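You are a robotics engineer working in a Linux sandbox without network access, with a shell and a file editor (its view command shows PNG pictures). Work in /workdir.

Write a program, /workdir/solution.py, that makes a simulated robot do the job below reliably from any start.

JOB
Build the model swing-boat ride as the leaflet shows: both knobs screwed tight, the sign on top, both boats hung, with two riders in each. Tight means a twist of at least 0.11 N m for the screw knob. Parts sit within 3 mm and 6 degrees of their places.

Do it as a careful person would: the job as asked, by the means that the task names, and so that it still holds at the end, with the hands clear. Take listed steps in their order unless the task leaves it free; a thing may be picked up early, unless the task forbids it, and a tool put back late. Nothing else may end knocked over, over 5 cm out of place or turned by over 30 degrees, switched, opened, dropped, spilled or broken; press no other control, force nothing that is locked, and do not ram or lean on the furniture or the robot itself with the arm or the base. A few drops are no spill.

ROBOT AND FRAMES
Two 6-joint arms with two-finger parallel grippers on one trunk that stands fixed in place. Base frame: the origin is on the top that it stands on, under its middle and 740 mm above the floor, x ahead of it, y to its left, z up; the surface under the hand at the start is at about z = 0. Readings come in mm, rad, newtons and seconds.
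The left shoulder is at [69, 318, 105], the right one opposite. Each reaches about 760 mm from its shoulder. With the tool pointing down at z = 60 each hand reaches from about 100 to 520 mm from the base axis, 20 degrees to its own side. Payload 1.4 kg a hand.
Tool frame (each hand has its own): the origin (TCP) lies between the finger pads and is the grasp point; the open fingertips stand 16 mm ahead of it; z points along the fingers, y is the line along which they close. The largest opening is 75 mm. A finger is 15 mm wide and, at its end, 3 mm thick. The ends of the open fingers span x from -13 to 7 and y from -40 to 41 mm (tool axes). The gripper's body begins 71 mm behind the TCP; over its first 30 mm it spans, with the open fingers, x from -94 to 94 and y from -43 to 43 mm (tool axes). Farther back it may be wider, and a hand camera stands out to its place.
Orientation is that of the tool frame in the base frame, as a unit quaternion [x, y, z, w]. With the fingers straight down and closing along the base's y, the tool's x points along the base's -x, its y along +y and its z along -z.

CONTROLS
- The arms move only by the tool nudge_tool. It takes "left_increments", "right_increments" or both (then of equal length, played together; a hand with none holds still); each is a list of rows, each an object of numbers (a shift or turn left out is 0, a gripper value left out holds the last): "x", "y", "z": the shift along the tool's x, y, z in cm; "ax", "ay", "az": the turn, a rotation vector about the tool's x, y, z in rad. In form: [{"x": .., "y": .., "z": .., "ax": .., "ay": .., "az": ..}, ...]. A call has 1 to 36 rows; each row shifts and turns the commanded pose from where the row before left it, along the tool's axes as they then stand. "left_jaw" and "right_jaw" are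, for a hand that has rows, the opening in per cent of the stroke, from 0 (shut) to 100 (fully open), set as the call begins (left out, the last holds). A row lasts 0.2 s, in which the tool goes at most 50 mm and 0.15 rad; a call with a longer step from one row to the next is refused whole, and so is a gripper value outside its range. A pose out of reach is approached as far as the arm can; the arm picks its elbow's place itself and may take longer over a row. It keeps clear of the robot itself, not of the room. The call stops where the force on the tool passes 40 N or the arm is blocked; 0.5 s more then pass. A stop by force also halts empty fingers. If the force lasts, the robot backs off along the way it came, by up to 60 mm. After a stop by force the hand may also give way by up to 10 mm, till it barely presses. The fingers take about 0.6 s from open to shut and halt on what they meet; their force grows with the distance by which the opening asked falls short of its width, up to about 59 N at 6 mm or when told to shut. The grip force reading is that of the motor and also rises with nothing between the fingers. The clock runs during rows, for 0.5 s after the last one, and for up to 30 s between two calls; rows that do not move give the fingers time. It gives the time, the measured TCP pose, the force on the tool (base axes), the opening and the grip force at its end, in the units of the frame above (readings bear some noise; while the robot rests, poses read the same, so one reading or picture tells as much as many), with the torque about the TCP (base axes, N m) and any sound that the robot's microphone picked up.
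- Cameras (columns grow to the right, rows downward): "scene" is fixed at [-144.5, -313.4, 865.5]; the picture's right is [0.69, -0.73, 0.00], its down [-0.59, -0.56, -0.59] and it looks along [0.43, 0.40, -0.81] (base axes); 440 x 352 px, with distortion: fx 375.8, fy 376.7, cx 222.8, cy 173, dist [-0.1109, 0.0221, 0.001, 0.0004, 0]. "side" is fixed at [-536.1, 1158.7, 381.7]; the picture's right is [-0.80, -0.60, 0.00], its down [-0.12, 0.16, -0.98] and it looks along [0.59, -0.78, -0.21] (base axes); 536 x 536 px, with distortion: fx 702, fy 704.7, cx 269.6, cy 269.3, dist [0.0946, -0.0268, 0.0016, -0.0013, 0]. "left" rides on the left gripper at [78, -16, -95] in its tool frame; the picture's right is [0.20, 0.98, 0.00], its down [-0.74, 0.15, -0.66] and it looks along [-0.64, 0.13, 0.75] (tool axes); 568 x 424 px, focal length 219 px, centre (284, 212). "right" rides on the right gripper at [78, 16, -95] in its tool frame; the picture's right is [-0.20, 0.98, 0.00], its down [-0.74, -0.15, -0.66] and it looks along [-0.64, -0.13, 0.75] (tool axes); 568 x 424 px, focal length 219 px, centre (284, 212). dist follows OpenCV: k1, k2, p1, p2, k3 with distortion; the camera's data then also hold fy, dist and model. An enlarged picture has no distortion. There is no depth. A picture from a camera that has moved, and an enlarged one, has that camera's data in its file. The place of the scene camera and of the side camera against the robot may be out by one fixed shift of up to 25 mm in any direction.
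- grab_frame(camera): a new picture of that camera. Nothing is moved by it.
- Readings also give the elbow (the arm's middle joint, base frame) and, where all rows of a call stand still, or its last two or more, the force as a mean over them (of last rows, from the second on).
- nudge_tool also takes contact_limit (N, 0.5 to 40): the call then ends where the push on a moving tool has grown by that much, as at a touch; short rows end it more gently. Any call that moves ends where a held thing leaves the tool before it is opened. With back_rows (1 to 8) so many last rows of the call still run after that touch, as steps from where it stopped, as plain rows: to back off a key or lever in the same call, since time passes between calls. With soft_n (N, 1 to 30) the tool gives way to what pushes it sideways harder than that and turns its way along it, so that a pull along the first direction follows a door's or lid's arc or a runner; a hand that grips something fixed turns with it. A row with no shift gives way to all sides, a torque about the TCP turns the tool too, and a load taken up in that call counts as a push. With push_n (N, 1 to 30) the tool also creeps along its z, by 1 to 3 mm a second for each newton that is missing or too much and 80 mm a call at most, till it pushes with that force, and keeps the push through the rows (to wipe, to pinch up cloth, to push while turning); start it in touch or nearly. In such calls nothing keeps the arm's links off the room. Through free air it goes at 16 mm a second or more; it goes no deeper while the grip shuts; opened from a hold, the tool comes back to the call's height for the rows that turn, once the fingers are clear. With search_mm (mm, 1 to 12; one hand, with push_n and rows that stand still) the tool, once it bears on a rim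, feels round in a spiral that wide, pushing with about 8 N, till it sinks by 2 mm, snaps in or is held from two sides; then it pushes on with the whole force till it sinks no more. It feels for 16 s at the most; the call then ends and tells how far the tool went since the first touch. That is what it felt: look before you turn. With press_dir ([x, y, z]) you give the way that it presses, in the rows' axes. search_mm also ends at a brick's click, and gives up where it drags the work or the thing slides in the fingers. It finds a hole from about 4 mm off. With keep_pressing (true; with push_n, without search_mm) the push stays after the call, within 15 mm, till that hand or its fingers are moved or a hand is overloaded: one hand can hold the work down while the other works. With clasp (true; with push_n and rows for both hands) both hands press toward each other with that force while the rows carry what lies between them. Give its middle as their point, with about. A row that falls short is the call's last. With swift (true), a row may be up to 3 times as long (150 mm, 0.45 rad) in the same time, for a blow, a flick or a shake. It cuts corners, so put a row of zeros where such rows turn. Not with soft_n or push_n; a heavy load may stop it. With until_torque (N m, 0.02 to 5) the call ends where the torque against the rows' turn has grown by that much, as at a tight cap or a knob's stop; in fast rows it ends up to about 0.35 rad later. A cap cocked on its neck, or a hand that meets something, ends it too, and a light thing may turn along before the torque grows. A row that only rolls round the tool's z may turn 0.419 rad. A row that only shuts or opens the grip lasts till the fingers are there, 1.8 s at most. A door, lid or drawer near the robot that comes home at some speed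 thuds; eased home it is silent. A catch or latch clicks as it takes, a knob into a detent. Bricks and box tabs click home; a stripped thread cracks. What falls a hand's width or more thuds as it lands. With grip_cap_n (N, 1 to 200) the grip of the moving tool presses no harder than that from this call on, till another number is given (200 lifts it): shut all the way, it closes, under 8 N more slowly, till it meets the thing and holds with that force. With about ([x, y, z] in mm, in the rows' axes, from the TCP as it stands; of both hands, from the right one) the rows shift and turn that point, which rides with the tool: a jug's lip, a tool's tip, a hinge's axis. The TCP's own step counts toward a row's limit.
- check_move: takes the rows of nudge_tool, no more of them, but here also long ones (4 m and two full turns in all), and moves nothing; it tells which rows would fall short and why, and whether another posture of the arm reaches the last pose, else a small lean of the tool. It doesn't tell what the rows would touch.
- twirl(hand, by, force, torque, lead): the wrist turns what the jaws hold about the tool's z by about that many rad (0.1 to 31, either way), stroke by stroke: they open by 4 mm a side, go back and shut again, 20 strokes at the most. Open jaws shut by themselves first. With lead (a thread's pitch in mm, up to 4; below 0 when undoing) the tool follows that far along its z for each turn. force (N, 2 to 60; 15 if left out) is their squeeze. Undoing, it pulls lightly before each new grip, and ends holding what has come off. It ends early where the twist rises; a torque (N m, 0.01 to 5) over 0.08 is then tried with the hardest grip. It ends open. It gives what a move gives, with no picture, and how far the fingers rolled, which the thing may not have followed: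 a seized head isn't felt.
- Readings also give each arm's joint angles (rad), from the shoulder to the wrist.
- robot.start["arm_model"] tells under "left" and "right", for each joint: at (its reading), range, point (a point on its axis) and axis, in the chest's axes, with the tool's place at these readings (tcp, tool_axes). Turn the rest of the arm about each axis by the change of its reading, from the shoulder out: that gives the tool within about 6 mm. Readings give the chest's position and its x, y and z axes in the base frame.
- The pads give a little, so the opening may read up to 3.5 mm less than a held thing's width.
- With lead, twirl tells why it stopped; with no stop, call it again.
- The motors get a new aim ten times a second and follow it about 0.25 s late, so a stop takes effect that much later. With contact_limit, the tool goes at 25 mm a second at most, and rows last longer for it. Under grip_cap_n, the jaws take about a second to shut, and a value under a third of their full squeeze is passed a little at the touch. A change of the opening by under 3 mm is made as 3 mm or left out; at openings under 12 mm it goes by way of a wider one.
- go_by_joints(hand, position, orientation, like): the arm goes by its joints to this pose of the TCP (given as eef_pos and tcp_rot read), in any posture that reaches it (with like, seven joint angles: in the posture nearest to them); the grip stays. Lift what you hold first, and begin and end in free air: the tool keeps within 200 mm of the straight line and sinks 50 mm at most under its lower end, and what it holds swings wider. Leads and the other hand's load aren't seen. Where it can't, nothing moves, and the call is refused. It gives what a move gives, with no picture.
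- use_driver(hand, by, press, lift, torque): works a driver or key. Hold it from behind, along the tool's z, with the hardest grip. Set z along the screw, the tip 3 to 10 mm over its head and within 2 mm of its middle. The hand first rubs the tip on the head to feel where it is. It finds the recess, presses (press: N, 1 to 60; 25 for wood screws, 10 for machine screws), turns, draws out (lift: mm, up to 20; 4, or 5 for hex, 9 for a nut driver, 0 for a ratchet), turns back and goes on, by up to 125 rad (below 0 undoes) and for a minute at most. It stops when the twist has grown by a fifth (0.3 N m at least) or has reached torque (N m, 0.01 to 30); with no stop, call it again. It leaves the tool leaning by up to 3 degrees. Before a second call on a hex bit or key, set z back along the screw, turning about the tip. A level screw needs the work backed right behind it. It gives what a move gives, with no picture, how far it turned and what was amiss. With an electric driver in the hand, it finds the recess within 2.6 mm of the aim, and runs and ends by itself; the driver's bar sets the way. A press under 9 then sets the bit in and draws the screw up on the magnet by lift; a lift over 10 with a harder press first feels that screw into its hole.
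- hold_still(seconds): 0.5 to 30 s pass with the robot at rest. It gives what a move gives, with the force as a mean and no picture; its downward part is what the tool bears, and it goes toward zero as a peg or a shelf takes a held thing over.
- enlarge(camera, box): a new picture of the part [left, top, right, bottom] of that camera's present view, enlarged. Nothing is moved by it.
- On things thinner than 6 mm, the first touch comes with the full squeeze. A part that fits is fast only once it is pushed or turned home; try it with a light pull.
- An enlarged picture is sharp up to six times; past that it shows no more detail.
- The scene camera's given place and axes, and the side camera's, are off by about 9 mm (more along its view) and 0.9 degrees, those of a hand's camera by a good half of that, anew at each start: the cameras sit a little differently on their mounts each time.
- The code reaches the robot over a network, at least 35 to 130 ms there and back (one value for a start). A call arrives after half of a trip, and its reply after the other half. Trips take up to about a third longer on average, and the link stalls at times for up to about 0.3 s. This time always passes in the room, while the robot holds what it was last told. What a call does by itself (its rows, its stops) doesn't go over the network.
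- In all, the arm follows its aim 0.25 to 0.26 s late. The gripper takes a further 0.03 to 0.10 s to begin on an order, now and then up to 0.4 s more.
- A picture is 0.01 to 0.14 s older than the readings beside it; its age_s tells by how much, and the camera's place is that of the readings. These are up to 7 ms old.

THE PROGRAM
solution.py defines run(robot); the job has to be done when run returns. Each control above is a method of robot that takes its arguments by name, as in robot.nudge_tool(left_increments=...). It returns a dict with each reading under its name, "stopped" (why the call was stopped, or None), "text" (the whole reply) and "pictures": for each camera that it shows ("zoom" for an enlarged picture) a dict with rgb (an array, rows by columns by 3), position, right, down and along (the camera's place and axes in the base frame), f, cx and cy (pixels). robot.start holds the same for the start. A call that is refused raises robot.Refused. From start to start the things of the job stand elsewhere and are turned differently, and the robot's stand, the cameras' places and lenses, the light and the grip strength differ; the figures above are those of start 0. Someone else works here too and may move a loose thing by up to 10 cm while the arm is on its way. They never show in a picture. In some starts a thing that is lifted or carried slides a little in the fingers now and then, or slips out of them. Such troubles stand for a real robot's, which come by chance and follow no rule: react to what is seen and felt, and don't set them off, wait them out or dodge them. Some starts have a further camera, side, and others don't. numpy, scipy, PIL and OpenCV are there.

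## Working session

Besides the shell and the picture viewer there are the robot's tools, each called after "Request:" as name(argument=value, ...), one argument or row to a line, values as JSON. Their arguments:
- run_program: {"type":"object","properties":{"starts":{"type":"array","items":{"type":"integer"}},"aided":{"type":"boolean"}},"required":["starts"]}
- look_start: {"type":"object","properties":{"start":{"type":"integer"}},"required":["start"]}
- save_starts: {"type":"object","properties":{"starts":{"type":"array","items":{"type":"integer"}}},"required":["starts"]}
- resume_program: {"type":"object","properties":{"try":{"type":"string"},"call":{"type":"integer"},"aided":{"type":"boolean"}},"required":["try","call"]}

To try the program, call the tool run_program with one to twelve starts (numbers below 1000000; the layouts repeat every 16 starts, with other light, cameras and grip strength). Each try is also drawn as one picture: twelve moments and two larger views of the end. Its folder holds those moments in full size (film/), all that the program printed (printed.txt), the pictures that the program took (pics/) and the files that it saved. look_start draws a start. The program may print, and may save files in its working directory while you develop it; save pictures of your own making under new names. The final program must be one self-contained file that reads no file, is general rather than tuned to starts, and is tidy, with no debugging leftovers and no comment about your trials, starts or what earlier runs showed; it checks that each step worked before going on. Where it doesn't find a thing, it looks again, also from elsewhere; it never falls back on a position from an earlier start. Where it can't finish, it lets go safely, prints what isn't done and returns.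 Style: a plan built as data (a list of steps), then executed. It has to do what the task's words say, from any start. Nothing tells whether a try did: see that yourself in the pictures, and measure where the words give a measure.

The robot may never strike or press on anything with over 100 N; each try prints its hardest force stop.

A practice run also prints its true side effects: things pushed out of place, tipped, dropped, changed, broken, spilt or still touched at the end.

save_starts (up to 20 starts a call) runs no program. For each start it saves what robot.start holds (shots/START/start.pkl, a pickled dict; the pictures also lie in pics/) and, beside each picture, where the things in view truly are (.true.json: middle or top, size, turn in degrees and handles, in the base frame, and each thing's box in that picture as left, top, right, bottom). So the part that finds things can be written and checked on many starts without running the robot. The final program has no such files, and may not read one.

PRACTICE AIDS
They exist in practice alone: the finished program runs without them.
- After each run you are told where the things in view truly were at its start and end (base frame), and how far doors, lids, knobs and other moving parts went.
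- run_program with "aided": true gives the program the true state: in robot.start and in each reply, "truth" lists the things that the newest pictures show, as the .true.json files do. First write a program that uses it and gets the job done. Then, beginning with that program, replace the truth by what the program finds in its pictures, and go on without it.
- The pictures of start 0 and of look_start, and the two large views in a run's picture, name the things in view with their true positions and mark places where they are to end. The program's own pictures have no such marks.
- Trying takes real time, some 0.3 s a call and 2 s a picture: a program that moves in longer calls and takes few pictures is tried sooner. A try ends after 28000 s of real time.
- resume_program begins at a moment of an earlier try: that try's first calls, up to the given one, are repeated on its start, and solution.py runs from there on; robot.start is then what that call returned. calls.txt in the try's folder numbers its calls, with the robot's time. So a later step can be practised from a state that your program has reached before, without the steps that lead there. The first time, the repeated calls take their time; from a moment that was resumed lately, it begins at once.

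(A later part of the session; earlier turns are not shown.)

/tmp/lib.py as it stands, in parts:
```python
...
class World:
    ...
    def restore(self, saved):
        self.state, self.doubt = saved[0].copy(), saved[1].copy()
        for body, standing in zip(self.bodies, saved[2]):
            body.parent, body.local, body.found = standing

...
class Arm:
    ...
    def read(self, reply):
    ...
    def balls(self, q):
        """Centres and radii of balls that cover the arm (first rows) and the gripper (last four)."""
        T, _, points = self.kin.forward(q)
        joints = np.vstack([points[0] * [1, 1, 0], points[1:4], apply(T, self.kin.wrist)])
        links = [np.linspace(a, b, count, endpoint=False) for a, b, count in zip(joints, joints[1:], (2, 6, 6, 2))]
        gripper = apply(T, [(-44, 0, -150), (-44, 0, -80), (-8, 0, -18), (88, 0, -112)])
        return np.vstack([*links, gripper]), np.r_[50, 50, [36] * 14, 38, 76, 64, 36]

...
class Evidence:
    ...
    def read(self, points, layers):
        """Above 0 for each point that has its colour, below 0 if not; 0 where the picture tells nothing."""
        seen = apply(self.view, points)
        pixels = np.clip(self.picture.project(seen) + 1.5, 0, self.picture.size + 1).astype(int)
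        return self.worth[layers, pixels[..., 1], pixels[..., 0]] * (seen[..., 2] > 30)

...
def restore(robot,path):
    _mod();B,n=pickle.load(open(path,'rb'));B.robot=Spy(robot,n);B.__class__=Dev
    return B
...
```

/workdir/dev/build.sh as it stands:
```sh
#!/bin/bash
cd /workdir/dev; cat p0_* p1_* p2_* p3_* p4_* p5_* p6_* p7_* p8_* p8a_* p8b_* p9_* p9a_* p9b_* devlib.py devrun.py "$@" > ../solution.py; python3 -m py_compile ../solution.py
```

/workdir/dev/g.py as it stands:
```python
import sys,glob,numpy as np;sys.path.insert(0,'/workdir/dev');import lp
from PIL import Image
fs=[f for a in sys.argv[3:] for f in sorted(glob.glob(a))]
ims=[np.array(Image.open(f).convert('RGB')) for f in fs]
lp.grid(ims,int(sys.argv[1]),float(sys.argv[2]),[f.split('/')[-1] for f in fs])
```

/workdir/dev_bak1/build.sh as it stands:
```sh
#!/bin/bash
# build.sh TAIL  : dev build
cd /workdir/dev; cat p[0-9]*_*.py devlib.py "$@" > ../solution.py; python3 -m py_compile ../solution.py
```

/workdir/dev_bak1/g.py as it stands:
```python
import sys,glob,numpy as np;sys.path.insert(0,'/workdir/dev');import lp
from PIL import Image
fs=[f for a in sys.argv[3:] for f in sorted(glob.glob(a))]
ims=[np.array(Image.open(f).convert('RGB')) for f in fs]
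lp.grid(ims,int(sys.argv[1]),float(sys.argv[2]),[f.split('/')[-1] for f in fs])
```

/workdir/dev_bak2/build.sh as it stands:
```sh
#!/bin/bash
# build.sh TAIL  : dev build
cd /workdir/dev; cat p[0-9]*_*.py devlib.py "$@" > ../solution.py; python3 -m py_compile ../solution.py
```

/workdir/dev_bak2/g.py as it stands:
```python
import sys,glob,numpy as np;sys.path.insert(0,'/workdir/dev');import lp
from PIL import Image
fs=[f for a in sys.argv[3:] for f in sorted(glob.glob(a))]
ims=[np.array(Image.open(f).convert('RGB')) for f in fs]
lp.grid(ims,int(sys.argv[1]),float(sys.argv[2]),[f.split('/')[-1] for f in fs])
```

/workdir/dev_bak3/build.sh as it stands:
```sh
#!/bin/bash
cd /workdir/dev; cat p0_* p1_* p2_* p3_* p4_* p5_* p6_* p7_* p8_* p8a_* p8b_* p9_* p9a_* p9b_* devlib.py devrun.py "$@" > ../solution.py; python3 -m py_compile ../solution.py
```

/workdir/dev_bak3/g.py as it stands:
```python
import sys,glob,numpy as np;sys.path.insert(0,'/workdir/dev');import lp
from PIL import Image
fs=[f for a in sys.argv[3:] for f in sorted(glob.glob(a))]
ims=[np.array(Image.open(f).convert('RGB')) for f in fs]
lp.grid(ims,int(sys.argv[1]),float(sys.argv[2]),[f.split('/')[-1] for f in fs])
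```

Request:
run_program(
  starts=[0,3,4,6,7,8,9,15],
  aided=true,
)

```text
start 0: the program ran to its end; ended at 1633 s after 988 calls; force stops 0; side effects: none; picture: runs/048_start0/film.png
truly, at the start (base frame, mm): ride base middle [338.0, 174.0, 11.0], turned -79.0 degrees; a-frame middle [374.0, 496.0, 91.0], turned -100.0 degrees; a-frame middle [357.0, 398.0, 91.0], turned -100.0 degrees; cross beam middle [187.0, 499.0, 34.0], turned -100.0 degrees; swing boat middle [389.0, -34.0, 88.0], turned -85.0 degrees; swing boat middle [398.0, -134.0, 88.0], turned -85.0 degrees; rider doll middle [218.0, -35.0, 39.0], turned -85.0 degrees; rider doll middle [223.0, -90.0, 39.0], turned -85.0 degrees; rider doll middle [228.0, -145.0, 39.0], turned -85.0 degrees; rider doll middle [234.0, -199.0, 39.0], turned -85.0 degrees; ride sign middle [291.0, -114.0, 33.0], turned -85.0 degrees; screw knob middle [261.0, 516.0, 34.0], turned -100.0 degrees; screw knob middle [244.0, 418.0, 34.0], turned -100.0 degrees; frame board middle [295.0, 480.0, 14.0], turned -100.0 degrees; boat board middle [326.0, -111.0, 10.0], turned -85.0 degrees
truly, at the end (base frame, mm): ride base middle [262.0, 167.0, 11.0], turned -83.0 degrees; a-frame middle [249.0, 266.0, 93.0], turned 97.0 degrees; a-frame middle [275.0, 67.0, 93.0], turned 97.0 degrees; cross beam middle [263.0, 167.0, 163.0], turned 97.0 degrees; swing boat middle [269.0, 119.0, 124.0], turned -83.0 degrees; swing boat middle [257.0, 218.0, 124.0], turned -83.0 degrees; rider doll middle [298.0, 122.0, 85.0], turned 102.0 degrees; rider doll middle [240.0, 115.0, 85.0], turned -70.0 degrees; rider doll middle [286.0, 221.0, 86.0], turned 116.0 degrees; rider doll middle [229.0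, 214.0, 85.0], turned 11.0 degrees; ride sign middle [263.0, 167.0, 181.0], turned -83.0 degrees; screw knob middle [249.0, 266.0, 183.0], turned 166.0 degrees; screw knob middle [275.0, 67.0, 183.0], turned 40.0 degrees; frame board middle [295.0, 480.0, 14.0], turned -100.0 degrees; boat board middle [326.0, -111.0, 10.0], turned -85.0 degrees
base: the fingers missed the base
   recover at 44
DONE [] 988 calls 1050 s

start 3: the program ran to its end; ended at 1588 s after 956 calls; force stops 0; side effects: none; picture: runs/048_start3/film.png
truly, at the start (base frame, mm): ride base middle [325.0, 174.0, 11.0], turned -90.0 degrees; a-frame middle [397.0, 476.0, 91.0], turned -95.0 degrees; a-frame middle [388.0, 376.0, 91.0], turned -95.0 degrees; cross beam middle [210.0, 461.0, 34.0], turned -95.0 degrees; swing boat middle [400.0, -45.0, 88.0], turned -90.0 degrees; swing boat middle [400.0, -145.0, 88.0], turned -90.0 degrees; rider doll middle [230.0, -30.0, 39.0], turned -90.0 degrees; rider doll middle [230.0, -85.0, 39.0], turned -90.0 degrees; rider doll middle [230.0, -140.0, 39.0], turned -90.0 degrees; rider doll middle [230.0, -195.0, 39.0], turned -90.0 degrees; ride sign middle [295.0, -115.0, 33.0], turned -90.0 degrees; screw knob middle [282.0, 485.0, 34.0], turned -95.0 degrees; screw knob middle [273.0, 386.0, 34.0], turned -95.0 degrees; boat board middle [330.0, -115.0, 10.0], turned -90.0 degrees; frame board middle [319.0, 452.0, 14.0], turned -95.0 degrees
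truly, at the end (base frame, mm): ride base middle [296.0, 184.0, 11.0], turned -75.0 degrees; a-frame middle [269.0, 280.0, 93.0], turned 105.0 degrees; a-frame middle [322.0, 88.0, 93.0], turned -75.0 degrees; cross beam middle [296.0, 184.0, 163.0], turned 105.0 degrees; swing boat middle [309.0, 136.0, 124.0], turned -75.0 degrees; swing boat middle [282.0, 232.0, 124.0], turned -75.0 degrees; rider doll middle [337.0, 144.0, 85.0], turned 90.0 degrees; rider doll middle [280.0, 129.0, 86.0], turned -65.0 degrees; rider doll middle [309.0, 239.0, 84.0], turned 120.0 degrees; rider doll middle [253.0, 225.0, 86.0], turned 21.0 degrees; ride sign middle [296.0, 184.0, 181.0], turned -74.0 degrees; screw knob middle [269.0, 280.0, 183.0], turned -150.0 degrees; screw knob middle [322.0, 88.0, 183.0], turned 108.0 degrees; frame board middle [319.0, 452.0, 14.0], turned -95.0 degrees
DONE [] 956 calls 1007 s

start 4: the program ran to its end; ended at 1680 s after 1009 calls; force stops 0; side effects: none; picture: runs/048_start4/film.png
truly, at the start (base frame, mm): ride base middle [285.0, 182.0, 11.0], turned -89.0 degrees; a-frame middle [368.0, 519.0, 91.0], turned -77.0 degrees; a-frame middle [390.0, 422.0, 91.0], turned -77.0 degrees; cross beam middle [194.0, 447.0, 34.0], turned -77.0 degrees; swing boat middle [399.0, -34.0, 88.0], turned -93.0 degrees; swing boat middle [394.0, -134.0, 88.0], turned -93.0 degrees; rider doll middle [230.0, -11.0, 39.0], turned -93.0 degrees; rider doll middle [227.0, -66.0, 39.0], turned -93.0 degrees; rider doll middle [225.0, -121.0, 39.0], turned -93.0 degrees; rider doll middle [222.0, -176.0, 39.0], turned -93.0 degrees; ride sign middle [291.0, -99.0, 33.0], turned -93.0 degrees; screw knob middle [256.0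, 493.0, 34.0], turned -77.0 degrees; screw knob middle [279.0, 395.0, 34.0], turned -77.0 degrees; frame board middle [301.0, 473.0, 14.0], turned -77.0 degrees; boat board middle [326.0, -101.0, 10.0], turned -93.0 degrees
truly, at the end (base frame, mm): ride base middle [281.0, 189.0, 11.0], turned -70.0 degrees; a-frame middle [246.0, 282.0, 93.0], turned 110.0 degrees; a-frame middle [316.0, 96.0, 93.0], turned -70.0 degrees; cross beam middle [281.0, 189.0, 163.0], turned 111.0 degrees; swing boat middle [299.0, 143.0, 124.0], turned -69.0 degrees; swing boat middle [263.0, 234.0, 124.0], turned -69.0 degrees; rider doll middle [326.0, 154.0, 85.0], turned 100.0 degrees; rider doll middle [272.0, 133.0, 85.0], turned -69.0 degrees; rider doll middle [290.0, 245.0, 85.0], turned 89.0 degrees; rider doll middle [236.0, 224.0, 85.0], turned 85.0 degrees; ride sign middle [282.0, 189.0, 181.0], turned -69.0 degrees; screw knob middle [246.0, 282.0, 183.0], turned 138.0 degrees; screw knob middle [316.0, 96.0, 183.0], turned 63.0 degrees; frame board middle [301.0, 473.0, 14.0], turned -77.0 degrees
   # 832 left hand out of reach, approached as far as the arm can row 1 (row 1: the arm would meet the other arm; short by 8.0 mm and 0.017 rad)
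near rider of the right boat: the left arm stopped: out of reach
   recover at 832
   # 833 left hand out of reach, approached as far as the arm can row 1 (row 1: the arm would meet the other arm; short by 7.0 mm and 0.017 rad)
   # 845 left hand out of reach, approached as far as the arm can row 1 (row 1: the arm would meet the other arm; short by 6.0 mm and 0.035 rad)
near rider of the right boat: the left arm stopped: out of reach
   recover at 845
   # 846 left hand out of reach, approached as far as the arm can row 1 (row 1: the arm would meet the other arm; short by 7.0 mm and 0.017 rad)
DONE [] 1009 calls 1086 s

start 6: the program ran to its end; ended at 1708 s after 1042 calls; force stops 0; side effects: none; picture: runs/048_start6/film.png
truly, at the start (base frame, mm): ride base middle [263.0, 163.0, 11.0], turned -107.0 degrees; a-frame middle [395.0, 508.0, 91.0], turned -84.0 degrees; a-frame middle [406.0, 409.0, 91.0], turned -84.0 degrees; cross beam middle [214.0, 458.0, 34.0], turned -84.0 degrees; swing boat middle [395.0, -78.0, 88.0], turned -86.0 degrees; swing boat middle [402.0, -177.0, 88.0], turned -86.0 degrees; rider doll middle [225.0, -74.0, 39.0], turned -86.0 degrees; rider doll middle [229.0, -129.0, 39.0], turned -86.0 degrees; rider doll middle [232.0, -184.0, 39.0], turned -86.0 degrees; rider doll middle [236.0, -239.0, 39.0], turned -86.0 degrees; ride sign middle [295.0, -155.0, 33.0], turned -86.0 degrees; screw knob middle [280.0, 495.0, 34.0], turned -84.0 degrees; screw knob middle [292.0, 396.0, 34.0], turned -84.0 degrees; boat board middle [330.0, -152.0, 10.0], turned -86.0 degrees; frame board middle [323.0, 470.0, 14.0], turned -84.0 degrees
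truly, at the end (base frame, mm): ride base middle [279.0, 150.0, 11.0], turned -87.0 degrees; a-frame middle [274.0, 249.0, 93.0], turned 93.0 degrees; a-frame middle [284.0, 50.0, 93.0], turned -87.0 degrees; cross beam middle [279.0, 150.0, 163.0], turned 93.0 degrees; swing boat middle [282.0, 100.0, 124.0], turned -87.0 degrees; swing boat middle [276.0, 199.0, 124.0], turned -87.0 degrees; rider doll middle [310.0, 102.0, 85.0], turned 88.0 degrees; rider doll middle [253.0, 98.0, 85.0], turned 60.0 degrees; rider doll middle [306.0, 201.0, 85.0], turned 168.0 degrees; rider doll middle [247.0, 198.0, 85.0], turned 166.0 degrees; ride sign middle [280.0, 149.0, 181.0], turned -87.0 degrees; screw knob middle [274.0, 249.0, 183.0], turned -70.0 degrees; screw knob middle [284.0, 50.0, 183.0], turned -125.0 degrees; frame board middle [323.0, 470.0, 14.0], turned -84.0 degrees; boat board middle [330.0, -152.0, 10.0], turned -86.0 degrees
DONE [] 1042 calls 1082 s

start 7: the program ran to its end; ended at 484 s after 267 calls; force stops 0; side effects: none; picture: runs/048_start7/film.png
truly, at the start (base frame, mm): ride base middle [308.0, 291.0, 11.0], turned -67.0 degrees; a-frame middle [387.0, 611.0, 91.0], turned -88.0 degrees; a-frame middle [391.0, 511.0, 91.0], turned -88.0 degrees; cross beam middle [203.0, 575.0, 34.0], turned -88.0 degrees; swing boat middle [399.0, 33.0, 88.0], turned -92.0 degrees; swing boat middle [395.0, -67.0, 88.0], turned -92.0 degrees; rider doll middle [229.0, 54.0, 39.0], turned -92.0 degrees; rider doll middle [227.0, -1.0, 39.0], turned -92.0 degrees; rider doll middle [225.0, -56.0, 39.0], turned -92.0 degrees; rider doll middle [223.0, -111.0, 39.0], turned -92.0 degrees; ride sign middle [291.0, -33.0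, 33.0], turned -92.0 degrees; screw knob middle [272.0, 607.0, 34.0], turned -88.0 degrees; screw knob middle [276.0, 508.0, 34.0], turned -88.0 degrees; swing-boat ride leaflet middle [602.0, 234.0, 133.0], turned -90.0 degrees; boat board middle [326.0, -34.0, 10.0], turned -92.0 degrees; frame board middle [313.0, 579.0, 14.0], turned -88.0 degrees
truly, at the end (base frame, mm): ride base middle [316.0, 276.0, 11.0], turned -42.0 degrees; a-frame middle [246.0, 335.0, 28.0], turned 139.0 degrees; a-frame middle [391.0, 210.0, 93.0], turned 139.0 degrees; cross beam middle [203.0, 575.0, 34.0], turned -88.0 degrees; swing boat middle [399.0, 33.0, 88.0], turned -92.0 degrees; swing boat middle [395.0, -67.0, 88.0], turned -92.0 degrees; rider doll middle [229.0, 54.0, 39.0], turned -92.0 degrees; rider doll middle [227.0, -1.0, 39.0], turned -92.0 degrees; rider doll middle [225.0, -56.0, 39.0], turned -92.0 degrees; rider doll middle [223.0, -111.0, 39.0], turned -92.0 degrees; ride sign middle [291.0, -33.0, 33.0], turned -92.0 degrees; screw knob middle [272.0, 607.0, 34.0], turned -88.0 degrees; screw knob middle [276.0, 508.0, 34.0], turned -88.0 degrees; frame board middle [313.0, 579.0, 14.0], turned -88.0 degrees
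truly, parts that move: brown carton left wall turns from 90 (shut) to 0 (open) degrees: 2 at the start, 2 to 2 on the way, 2 at the end
left A-frame: the frame does not sit in its place
   recover at 165
left A-frame: no loose frame is found
   recover at 189
left A-frame: no loose frame is found
   recover at 213
left A-frame: no loose frame is found
   recover at 237
left A-frame: no loose frame is found
   recover at 261
LEFT left A-frame 267 calls 332 s

start 8: the program ran to its end; ended at 1606 s after 946 calls; force stops 0; side effects: none; picture: runs/048_start8/film.png
truly, at the start (base frame, mm): ride base middle [229.0, 178.0, 11.0], turned -91.0 degrees; a-frame middle [345.0, 497.0, 91.0], turned -99.0 degrees; a-frame middle [328.0, 398.0, 91.0], turned -99.0 degrees; cross beam middle [157.0, 497.0, 34.0], turned -99.0 degrees; swing boat middle [345.0, -23.0, 88.0], turned -88.0 degrees; swing boat middle [348.0, -123.0, 88.0], turned -88.0 degrees; rider doll middle [175.0, -13.0, 39.0], turned -88.0 degrees; rider doll middle [177.0, -68.0, 39.0], turned -88.0 degrees; rider doll middle [178.0, -123.0, 39.0], turned -88.0 degrees; rider doll middle [180.0, -178.0, 39.0], turned -88.0 degrees; ride sign middle [242.0, -96.0, 33.0], turned -88.0 degrees; screw knob middle [231.0, 515.0, 34.0], turned -99.0 degrees; screw knob middle [215.0, 417.0, 34.0], turned -99.0 degrees; swing-boat ride leaflet middle [556.0, 150.0, 133.0], turned -92.0 degrees; frame board middle [266.0, 479.0, 14.0], turned -99.0 degrees; boat board middle [277.0, -95.0, 10.0], turned -88.0 degrees
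truly, at the end (base frame, mm): ride base middle [292.0, 193.0, 11.0], turned -71.0 degrees; a-frame middle [260.0, 287.0, 93.0], turned 109.0 degrees; a-frame middle [325.0, 99.0, 93.0], turned 109.0 degrees; cross beam middle [292.0, 194.0, 163.0], turned 109.0 degrees; swing boat middle [309.0, 147.0, 124.0], turned -71.0 degrees; swing boat middle [277.0, 240.0, 124.0], turned -71.0 degrees; rider doll middle [336.0, 157.0, 85.0], turned 122.0 degrees; rider doll middle [281.0, 137.0, 85.0], turned -58.0 degrees; rider doll middle [304.0, 250.0, 85.0], turned 122.0 degrees; rider doll middle [250.0, 230.0, 85.0], turned -36.0 degrees; ride sign middle [292.0, 194.0, 181.0], turned -71.0 degrees; screw knob middle [260.0, 287.0, 183.0], turned -173.0 degrees; screw knob middle [325.0, 99.0, 183.0], turned -176.0 degrees; frame board middle [266.0, 479.0, 14.0], turned -99.0 degrees
DONE [] 946 calls 1014 s

start 9: the program ran to its end; ended at 1663 s after 985 calls; force stops 0; side effects: none; picture: runs/048_start9/film.png
truly, at the start (base frame, mm): ride base middle [292.0, 173.0, 11.0], turned -85.0 degrees; a-frame middle [378.0, 476.0, 91.0], turned -90.0 degrees; a-frame middle [379.0, 376.0, 91.0], turned -90.0 degrees; cross beam middle [193.0, 445.0, 34.0], turned -90.0 degrees; swing boat middle [404.0, -62.0, 88.0], turned -91.0 degrees; swing boat middle [403.0, -162.0, 88.0], turned -91.0 degrees; rider doll middle [235.0, -45.0, 39.0], turned -91.0 degrees; rider doll middle [234.0, -100.0, 39.0], turned -91.0 degrees; rider doll middle [233.0, -155.0, 39.0], turned -91.0 degrees; rider doll middle [233.0, -210.0, 39.0], turned -91.0 degrees; ride sign middle [299.0, -130.0, 33.0], turned -91.0 degrees; screw knob middle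 [263.0, 475.0, 34.0], turned -90.0 degrees; screw knob middle [264.0, 375.0, 34.0], turned -90.0 degrees; boat board middle [334.0, -131.0, 10.0], turned -91.0 degrees; frame board middle [303.0, 445.0, 14.0], turned -90.0 degrees; brown carton left bottom flap middle [320.0, 680.0, -242.0], turned to 0.0 degrees (shut 90.0, open 0.0)
truly, at the end (base frame, mm): ride base middle [288.0, 174.0, 11.0], turned -77.0 degrees; a-frame middle [265.0, 271.0, 93.0], turned 103.0 degrees; a-frame middle [312.0, 77.0, 93.0], turned -77.0 degrees; cross beam middle [289.0, 174.0, 163.0], turned 104.0 degrees; swing boat middle [301.0, 125.0, 124.0], turned -76.0 degrees; swing boat middle [276.0, 221.0, 124.0], turned -76.0 degrees; rider doll middle [328.0, 132.0, 85.0], turned 92.0 degrees; rider doll middle [273.0, 118.0, 85.0], turned -71.0 degrees; rider doll middle [304.0, 228.0, 84.0], turned -112.0 degrees; rider doll middle [247.0, 215.0, 86.0], turned 2.0 degrees; ride sign middle [289.0, 174.0, 181.0], turned -77.0 degrees; screw knob middle [265.0, 271.0, 183.0], turned -60.0 degrees; screw knob middle [312.0, 77.0, 183.0], turned -129.0 degrees; frame board middle [303.0, 445.0, 14.0], turned -90.0 degrees; boat board middle [334.0, -131.0, 10.0], turned -91.0 degrees
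truly, parts that move: brown carton left bottom flap turns from 90 (shut) to 0 (open) degrees: 0 at the start, 0 to 0 on the way, 0 at the end; brown carton back bottom flap turns from 90 (shut) to 0 (open) degrees: 0 at the start, 0 to 0 on the way, 0 at the end; brown carton right bottom flap turns from 90 (shut) to 0 (open) degrees: -0 at the start, -0 to -0 on the way, -0 at the end
DONE [] 985 calls 1079 s

start 15: the program ran to its end; ended at 1666 s after 1015 calls; force stops 0; side effects: none; picture: runs/048_start15/film.png
truly, at the start (base frame, mm): ride base middle [270.0, 80.0, 11.0], turned -63.0 degrees; a-frame middle [376.0, 423.0, 91.0], turned -88.0 degrees; a-frame middle [379.0, 323.0, 91.0], turned -88.0 degrees; cross beam middle [192.0, 386.0, 34.0], turned -88.0 degrees; swing boat middle [394.0, -163.0, 88.0], turned -88.0 degrees; swing boat middle [397.0, -262.0, 88.0], turned -88.0 degrees; rider doll middle [223.0, -153.0, 39.0], turned -88.0 degrees; rider doll middle [225.0, -208.0, 39.0], turned -88.0 degrees; rider doll middle [227.0, -263.0, 39.0], turned -88.0 degrees; rider doll middle [229.0, -318.0, 39.0], turned -88.0 degrees; ride sign middle [291.0, -236.0, 33.0], turned -88.0 degrees; screw knob middle [261.0, 419.0, 34.0], turned -88.0 degrees; screw knob middle [265.0, 319.0, 34.0], turned -88.0 degrees; boat board middle [326.0, -235.0, 10.0], turned -88.0 degrees; frame board middle [302.0, 390.0, 14.0], turned -88.0 degrees; swing-boat ride leaflet middle [605.0, 95.0, 133.0], turned -94.0 degrees
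truly, at the end (base frame, mm): ride base middle [275.0, 95.0, 11.0], turned -88.0 degrees; a-frame middle [272.0, 195.0, 93.0], turned 91.0 degrees; a-frame middle [279.0, -5.0, 93.0], turned -88.0 degrees; cross beam middle [275.0, 95.0, 163.0], turned 92.0 degrees; swing boat middle [277.0, 44.0, 124.0], turned -88.0 degrees; swing boat middle [272.0, 145.0, 124.0], turned -88.0 degrees; rider doll middle [305.0, 45.0, 85.0], turned -102.0 degrees; rider doll middle [248.0, 44.0, 85.0], turned 64.0 degrees; rider doll middle [301.0, 146.0, 85.0], turned -64.0 degrees; rider doll middle [243.0, 144.0, 86.0], turned 159.0 degrees; ride sign middle [275.0, 94.0, 181.0], turned -88.0 degrees; screw knob middle [272.0, 195.0, 183.0], turned -59.0 degrees; screw knob middle [279.0, -5.0, 183.0], turned -117.0 degrees; frame board middle [302.0, 390.0, 14.0], turned -88.0 degrees; boat board middle [326.0, -235.0, 10.0], turned -88.0 degrees
DONE [] 1015 calls 1061 s
```

```bash
cd /workdir; awk '/STEP left A/,0' runs/048_start7/notes.txt | head -32 | cut -c1-150; ls runs/048_start7/d01[3-6]* | tr '\n' ' '; echo; head -24 runs/048_start0/notes.txt | cut -c1-150
```

```text
STEP left A-frame 104 159
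  grasp 104 left frame [412. 609.  20.] 180 40 27
    108 boa98 fra96 bea78 kno97 
    109 boa42 fra99 
    111 fra99 
    114 boa99 fra85 bea71 kno97 
  width 27.1
    118 boa99 fra*82 bea74 kno79 true-est [-1.9 -1.5  0. ] tilt 0
    124 bas99 boa100 boa96 fra88 fra*77 boa61 boa55 rid95 rid92 rid93 rid81 sig89 true-est [-0.1 -0.5  0.3] tilt 0
    127 bas98 boa89 boa98 fra75 fra*85 bea61 boa90 boa69 kno66 kno55 rid73 rid67 rid62 rid68 sig91 true-est [ 0.1 -0.4 -0.1] tilt 0
    131 bas98 boa67 boa95 fra84 fra*78 boa64 boa68 rid94 rid93 rid81 rid96 sig86 kno77 true-est [-0.1 -0.5  0.1] tilt 9
      off 133 [-4.4 -2.2 11.9]
      off 134 [-11.6  -5.2  14. ]
      off 135 [-14.6  -4.4  13.7]
      off 135 [-14.6  -4.4  13.7]
    139 bas81 fra*28 boa25 kno30 true-est [-6.7 -1.9  0.3] tilt 16
      off 141 [-1.   3.1 10.6]
      off 142 [-8.6 -1.8 11.8]
      off 143 [-8.2 -2.5 11.1]
      off 143 [-8.2 -2.5 11.1]
    147 bas78 fra*18 boa7 kno45 true-est [-15.6  -2.5   1.9] tilt 24
      off 149 [-2.3  2.   9.3]
      off 150 [ 2.9 -0.7  3.2]
      off 150 [ 2.9 -0.7  3.2]
    155 bas86 boa73 boa97 fra86 fra*28 boa54 boa54 rid83 rid91 rid64 rid90 sig89 kno0 true-est [-16.2  -2.8   1. ] tilt 18
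      off 155 [ 3.2 -3.2 -1.9]
    161 bas90 boa77 boa97 fra84 fra2 boa49 boa62 rid93 rid92 rid88 rid88 sig86 bea68 kno91 kno71 
      off 161 [-0.2  0.7 -0.4]
    162 bas100 boa97 boa95 fra90 fra2 boa54 boa63 rid96 rid86 rid88 rid88 sig87 
    164 bas88 boa97 fra83 fra2 boa41 boa67 boa58 bea69 kno25 kno67 
      off 164 [-0.3  1.  -0.2]
    165 bas99 boa98 boa95 fra90 fra2 boa54 boa63 rid93 rid89 rid83 rid88 sig90 
runs/048_start7/d0131_0_l.jpg runs/048_start7/d0131_1_l.jpg runs/048_start7/d0131_2_l.jpg runs/048_start7/d0139_0_l.jpg runs/048_start7/d0139_1_l.jpg runs/048_start7/d0147_0_l.jpg runs/048_start7/d0147_1_l.jpg runs/048_start7/d0155_0_l.jpg runs/048_start7/d0155_1_l.jpg runs/048_start7/d0155_2_l.jpg runs/048_start7/d0161_0_l.jpg runs/048_start7/d0161_1_l.jpg runs/048_start7/d0161_2_l.jpg runs/048_start7/d0162_0_l.jpg runs/048_start7/d0164_0_l.jpg runs/048_start7/d0164_1_l.jpg runs/048_start7/d0165_0_l.jpg runs/048_start7/d0168_0_l.jpg 
    8 bas98 
    11 bas100 boa98 boa97 boa78 rid65 rid61 rid88 rid92 
    14 bas98 boa97 boa64 rid59 rid62 rid91 
    17 bas97 boa99 boa72 boa76 rid67 rid74 rid60 rid64 
    20 bas95 boa79 
    23 bas97 boa95 fra84 fra39 bea71 kno89 kno91 
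    26 bas98 boa92 boa97 fra63 fra84 bea54 boa87 boa76 kno62 kno74 rid57 rid72 rid81 
    29 bas92 boa99 boa94 fra71 fra85 bea56 boa87 boa83 kno52 kno72 rid76 rid56 rid65 rid84 sig50 
STEP base 29 105
  grasp 29 left base [337. 174.  -0.] 90 0 18.6
    33 bas0 boa97 fra76 fra86 kno100 kno94 
    34 bas0 boa100 
    35 bas0 boa99 fra74 fra90 kno100 kno91 
    38 bas0 boa99 fra74 fra88 kno82 
    39 bas0 boa100 fra80 fra88 kno83 
    41 bas0 boa100 
    42 bas0 boa100 fra83 fra86 kno85 
  RECOVER 44
    47 boa80 boa98 fra75 fra50 boa87 boa91 kno97 rid87 rid90 rid89 rid92 sig82 
    50 bas100 boa96 boa100 fra69 boa82 boa77 rid64 rid60 rid79 rid92 sig93 
  grasp 50 left base [250. 159.   0.] 90 0 18.6
    54 bas100 boa99 fra91 bea82 kno87 kno88 
    55 bas100 
    57 bas87 boa73 
```

```bash
cd /workdir; for s in 0 3 4 6 8 9 15; do echo == $s; awk '/STEP right knob/,/STEP sign/' runs/048_start$s/notes.txt | grep "tr \|STEP" | tr -d '[](),' | awk '{ if ($1=="tr") {if (NF>3) printf "%s/%s/%s ", $3,$4,$5; else printf "(%s/%s) ",$2,$3} else if (NR>3 && c++%2==0) print "" }' | sed 's/\(([^)]*) \)\{1,\}\(([^)]*) ([^)]*) ([^)]*) ([^)]*) \)/\2/' | cut -c1-500; echo; done
```

```text
== 0
(1.59/0.33) (1.2/-0.03) (0.85/0.38) (0.71/0.51) 0.4/0.29/137.0 0.41/-0.11/132.0 0.76/0.03/127.0 1.24/0.49/124.0 1.43/3.27/122.0 
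(1.82/0.33) (1.6/0.39) (1.39/0.72) (1.25/0.83) 0.6/0.62/254.0 0.99/1.59/250.0 1.29/4.59/249.0 

== 3
(1.4/0.3) (1.05/0.16) (0.75/0.33) (0.64/0.26) 0.24/0.11/196.0 0.42/0.12/191.0 0.84/0.03/187.0 1.12/1.08/183.0 1.63/3.77/182.0 
(0.48/1.21) (0.21/0.6) (0.07/0.56) (0.08/0.8) 0.9/-0.11/-69.0 1.28/0.42/-73.0 1.41/0.47/-74.0 1.53/1.04/-75.0 1.96/3.8/-76.0 

== 4
(0.85/-0.09) (0.39/0.06) (0.24/0.5) (0.1/0.4) 0.51/-0.03/142.0 0.55/0.1/137.0 1.01/-0.05/133.0 1.08/2.83/132.0 
(0.81/1.07) (0.71/1.42) (0.65/1.05) (0.58/0.96) 1.26/0.44/210.0 1.66/2.33/208.0 

== 6
(1.11/0.3) (0.95/0.41) (0.61/0.42) (0.39/0.35) 0.85/0.08/-31.0 0.87/0.05/-35.0 1.01/0.03/-36.0 1.32/0.07/-37.0 1.6/1.2/-39.0 1.75/5.58/-39.0 
(1.51/-0.04) (1.36/0.11) (0.94/0.79) (0.71/0.37) 0.45/0.03/30.0 0.76/0.47/27.0 0.99/0.03/25.0 1.44/-0./25.0 1.66/0.2/22.0 1.87/0.79/19.0 2.07/3.85/16.0 

== 8
(1.69/0.27) (1.52/0.43) (1.17/0.2) (1.12/0.33) 0.15/0.07/-98.0 0.37/0.01/-102.0 1.01/0.01/-106.0 1.36/4.42/-106.0 
(0.91/0.58) (0.58/0.04) (0.6/0.44) (0.56/0.8) 0.15/0.54/-100.0 1./2.32/-103.0 

== 9
(1.62/-0.11) (1.24/-0.) (1./-0.) (0.56/0.25) 0.18/0.54/-42.0 0.67/0.24/-47.0 0.62/0.85/-52.0 1./3.38/-54.0 
(1.06/0.39) (0.78/0.62) (0.59/0.75) (0.64/0.46) 0.49/1.5/19.0 1.15/2.77/17.0 

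== 15
(1.26/-0.03) (1.1/0.28) (0.87/0.61) (0.7/0.47) 0.39/0.11/-22.0 0.6/0.03/-25.0 1.1/0.39/-29.0 1.28/3.64/-30.0 
(1.06/0.36) (0.84/0.8) (1.03/1.04) (1.16/0.86) 1.14/0.49/31.0 1.74/2.22/28.0 
```

```bash
cd /workdir/runs/048_start7; python3 ../../dev/g.py 3 0.8 d0131_0_l.jpg d0131_1_l.jpg d0131_2_l.jpg d0139_0_l.jpg d0139_1_l.jpg d0147_1_l.jpg; sed -n 128,150p calls.txt | tr '\n' ';'
```

```text
128 219.4 s nudge_tool;129 219.6 s grab_frame;130 219.7 s enlarge;131 219.9 s enlarge;132 221.1 s nudge_tool;133 224.3 s nudge_tool;134 230.6 s nudge_tool;135 237.3 s nudge_tool;136 238.3 s nudge_tool;137 241.3 s nudge_tool;138 241.5 s enlarge;139 241.6 s enlarge;140 243.0 s nudge_tool;141 246.4 s nudge_tool;142 252.7 s nudge_tool;143 259.4 s nudge_tool;144 260.6 s nudge_tool;145 263.6 s nudge_tool;146 263.8 s enlarge;147 263.9 s enlarge;148 265.1 s nudge_tool;149 268.3 s nudge_tool;150 274.6 s nudge_tool;
```

View /tmp/m.png

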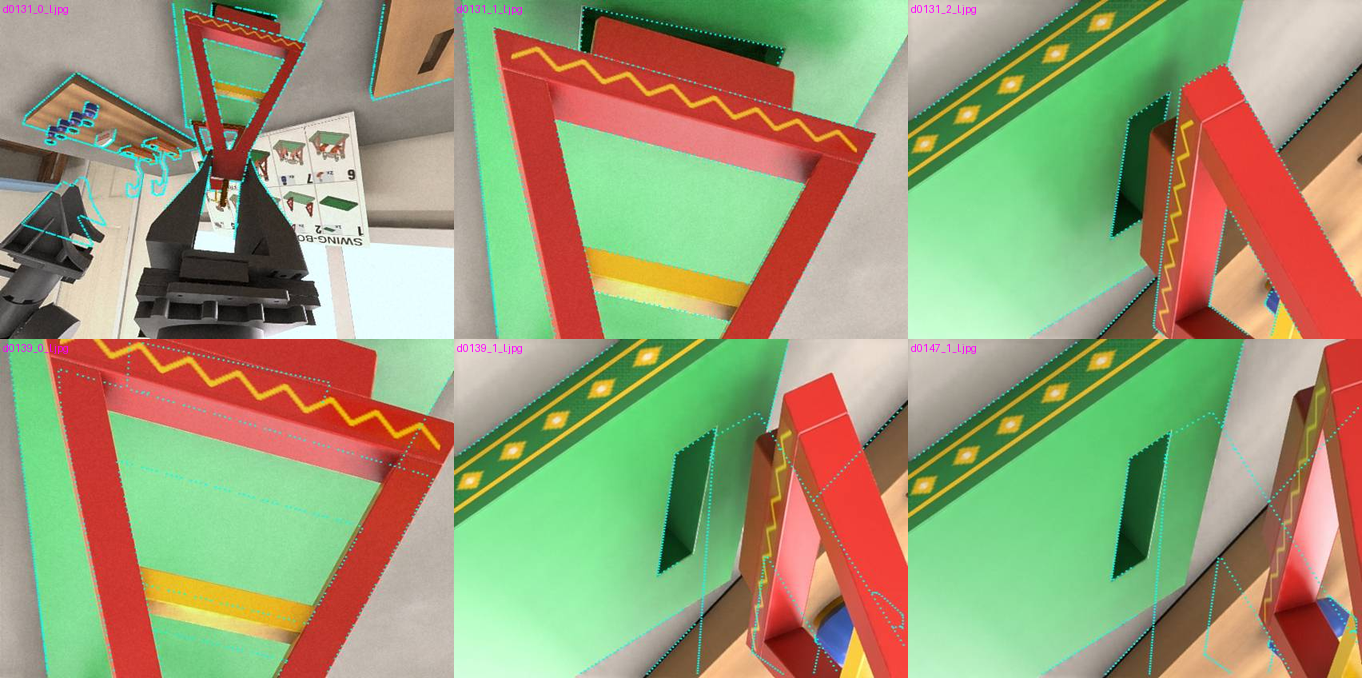

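```bash
cd /workdir/dev; cat > x22.py <<'EOF'
def run(robot):
    import glob
    B=restore(robot,glob.glob('/workdir/runs/048_start4/ck_*_12.pkl')[0]);L,R=B.arms
    for a in B.arms: a.read(robot.start);a.command=a.aim=a.q
    a,ra=L.balls(L.q);b,rb=R.balls(R.q);D=np.linalg.norm(a[:,None]-b,axis=2)-ra[:,None]-rb
    for k in np.argsort(D.ravel())[:5]: print(np.unravel_index(k,D.shape),D.ravel()[k])
    print(L.q,R.q,L.pose,R.pose,a[-4:],b[-4:],sep='\n');pickle.dump((L.q,R.q),open('q.pkl','wb'))
    robot.grab_frame(camera='scene')
EOF
./build.sh x22.py; cd ..; python3 - <<'EOF'
import re,glob,collections,numpy as np
d=collections.defaultdict(list)
for f in glob.glob('runs/04[68]_*/notes.txt'):
    for k,v in re.findall(r'(\w+)\*(\d+)',open(f).read()): d[k].append(int(v))
for k,v in d.items(): print(k,len(v),np.percentile(v,[0,1,5,10,50]))
EOF
awk '/STEP left boat/,/STEP far/' runs/046_start2/notes.txt | head -28 | cut -c1-130
```

```text
fra 124 [18. 28. 68. 72. 81.]
bea 55 [56.  56.  59.  62.4 73. ]
kno 120 [54.   54.38 63.   67.9  80.5 ]
sig 56 [54.   54.55 57.25 63.   72.  ]
boa 154 [34.   34.53 43.65 48.3  63.5 ]
rid 261 [ 4.  14.2 38.  42.  71. ]
STEP left boat 744 724
  grasp 744 right boat [ 386. -258.   20.] 90 10 7.6
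    748 boa100 boa93 
    749 boa100 boa85 
    751 boa100 boa75 
    754 bas94 boa100 boa86 
  width 7.0
    758 boa98 boa*82 true-est [-0.6  0.5 -1.7] tilt 0
    764 bas88 boa100 boa97 fra71 fra80 bea57 boa56 boa*36 kno59 rid76 rid76 rid91 rid86 sig32 true-est [-0.2  1.2  0.1] tilt 1
    766 bas100 boa100 boa*34 true-est [0.4 1.5 0.1] tilt 1
    771 bas89 boa99 boa97 fra74 fra79 bea53 boa59 boa64 kno61 rid77 rid71 rid82 rid82 sig46 
  grasp 771 left boat [120. -40.   0.] 90 15 7.6
    778 bas83 boa100 boa99 fra68 fra86 bea41 boa71 boa47 kno52 kno45 rid76 rid65 rid75 rid76 
  RECOVER 778
    781 bas82 boa65 boa66 fra74 fra84 bea64 boa87 kno69 kno76 rid55 rid46 rid42 rid59 sig70 
    784 bas85 boa100 boa85 fra78 fra78 bea60 boa64 boa90 kno83 kno70 rid73 rid86 rid75 sig87 
    787 bas94 boa81 boa100 fra88 fra70 bea68 boa78 boa87 rid56 rid76 
    790 bas96 boa98 boa96 fra77 bea64 boa68 boa94 kno87 rid61 rid60 rid74 rid70 
  grasp 790 left boat [121. -41.   0.] 90 15 7.6
    796 bas83 boa100 boa97 fra69 fra89 bea45 boa53 boa51 kno52 kno44 rid72 rid67 rid81 rid73 
    797 bas92 boa100 fra90 boa69 boa73 
    799 bas99 boa98 fra99 boa88 boa69 rid83 
    802 bas90 boa100 boa92 fra75 fra93 bea55 boa59 kno73 kno49 rid67 rid73 rid73 rid78 boa100 
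  width 7.0
    806 bas75 boa100 boa99 fra56 fra90 bea47 boa57 boa*43 kno50 kno47 rid73 rid64 rid86 rid81 sig75 true-est [0.2 0.8 0.3] tilt 0
    811 bas86 boa100 boa99 fra57 bea72 boa97 boa*66 kno96 sig100 true-est [ 0.3  0.9 -1.1] tilt 5
    814 bas61 boa89 boa90 fra74 fra79 bea72 boa74 boa*61 kno45 kno77 rid72 sig82 true-est [ 0.4  0.3 -0.5] tilt 5
    818 bas81 boa95 fra60 fra38 bea84 boa86 boa*63 kno86 sig94 true-est [ 0.1  0.1 -0.3] tilt 1
```

Request:
resume_program(
  try="048_start4",
  call=832,
)

```text
start 4: the program ran to its end; ended at 1430 s after 1 calls; force stops 0; side effects: ride rider is still touched; picture: runs/049_start4/film.png
truly, at the start (base frame, mm): ride base middle [285.0, 182.0, 11.0], turned -89.0 degrees; a-frame middle [368.0, 519.0, 91.0], turned -77.0 degrees; a-frame middle [390.0, 422.0, 91.0], turned -77.0 degrees; cross beam middle [194.0, 447.0, 34.0], turned -77.0 degrees; swing boat middle [399.0, -34.0, 88.0], turned -93.0 degrees; swing boat middle [394.0, -134.0, 88.0], turned -93.0 degrees; rider doll middle [230.0, -11.0, 39.0], turned -93.0 degrees; rider doll middle [227.0, -66.0, 39.0], turned -93.0 degrees; rider doll middle [225.0, -121.0, 39.0], turned -93.0 degrees; rider doll middle [222.0, -176.0, 39.0], turned -93.0 degrees; ride sign middle [291.0, -99.0, 33.0], turned -93.0 degrees; screw knob middle [256.0, 493.0, 34.0], turned -77.0 degrees; screw knob middle [279.0, 395.0, 34.0], turned -77.0 degrees; frame board middle [301.0, 473.0, 14.0], turned -77.0 degrees; boat board middle [326.0, -101.0, 10.0], turned -93.0 degrees
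truly, at the end (base frame, mm): ride base middle [281.0, 189.0, 11.0], turned -70.0 degrees; a-frame middle [246.0, 282.0, 93.0], turned 110.0 degrees; a-frame middle [316.0, 96.0, 93.0], turned -70.0 degrees; cross beam middle [281.0, 189.0, 163.0], turned 111.0 degrees; swing boat middle [298.0, 140.0, 124.0], turned -69.0 degrees; swing boat middle [263.0, 234.0, 124.0], turned -69.0 degrees; rider doll middle [323.0, 150.0, 84.0], turned 100.0 degrees; rider doll middle [270.0, 131.0, 110.0], turned -71.0 degrees; rider doll middle [225.0, -121.0, 39.0], turned -93.0 degrees; rider doll middle [222.0, -176.0, 39.0], turned -93.0 degrees; ride sign middle [282.0, 189.0, 181.0], turned -69.0 degrees; screw knob middle [246.0, 282.0, 183.0], turned 138.0 degrees; screw knob middle [316.0, 96.0, 183.0], turned 63.0 degrees; boat board middle [326.0, -101.0, 10.0], turned -93.0 degrees; swing-boat ride leaflet middle [608.0, 202.0, 133.0], turned -89.0 degrees; frame board middle [301.0, 473.0, 14.0], turned -77.0 degrees
(np.int64(17), np.int64(18)) 46.03784376601911
(np.int64(17), np.int64(17)) 53.64615844102485
(np.int64(16), np.int64(17)) 70.20769232573713
(np.int64(15), np.int64(17)) 74.13982058085654
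(np.int64(14), np.int64(17)) 84.55561482354508
[ 0.96 -0.04  1.91  1.26  1.66 -1.68]
[ 0.85 -0.27  1.83  1.05  1.61  0.06]
[[  0.86   0.51   0.07 294.61]
 [  0.5   -0.86   0.11 129.6 ]
 [  0.12  -0.06  -0.99 115.99]
 [  0.     0.     0.     1.  ]]
[[ -0.61  -0.71   0.35 264.84]
 [ -0.61   0.71   0.35 -94.23]
 [ -0.5    0.    -0.87 189.58]
 [  0.     0.     0.     1.  ]]
[[212.98  85.77 263.24]
 [218.45  88.64 193.51]
 [254.59 108.68 134.93]
 [330.7  151.51 237.02]]
[[ 218.02 -119.52  343.43]
 [ 243.26  -94.86  282.97]
 [ 243.49  -94.85  211.28]
 [ 150.57 -186.19  244.06]]
```

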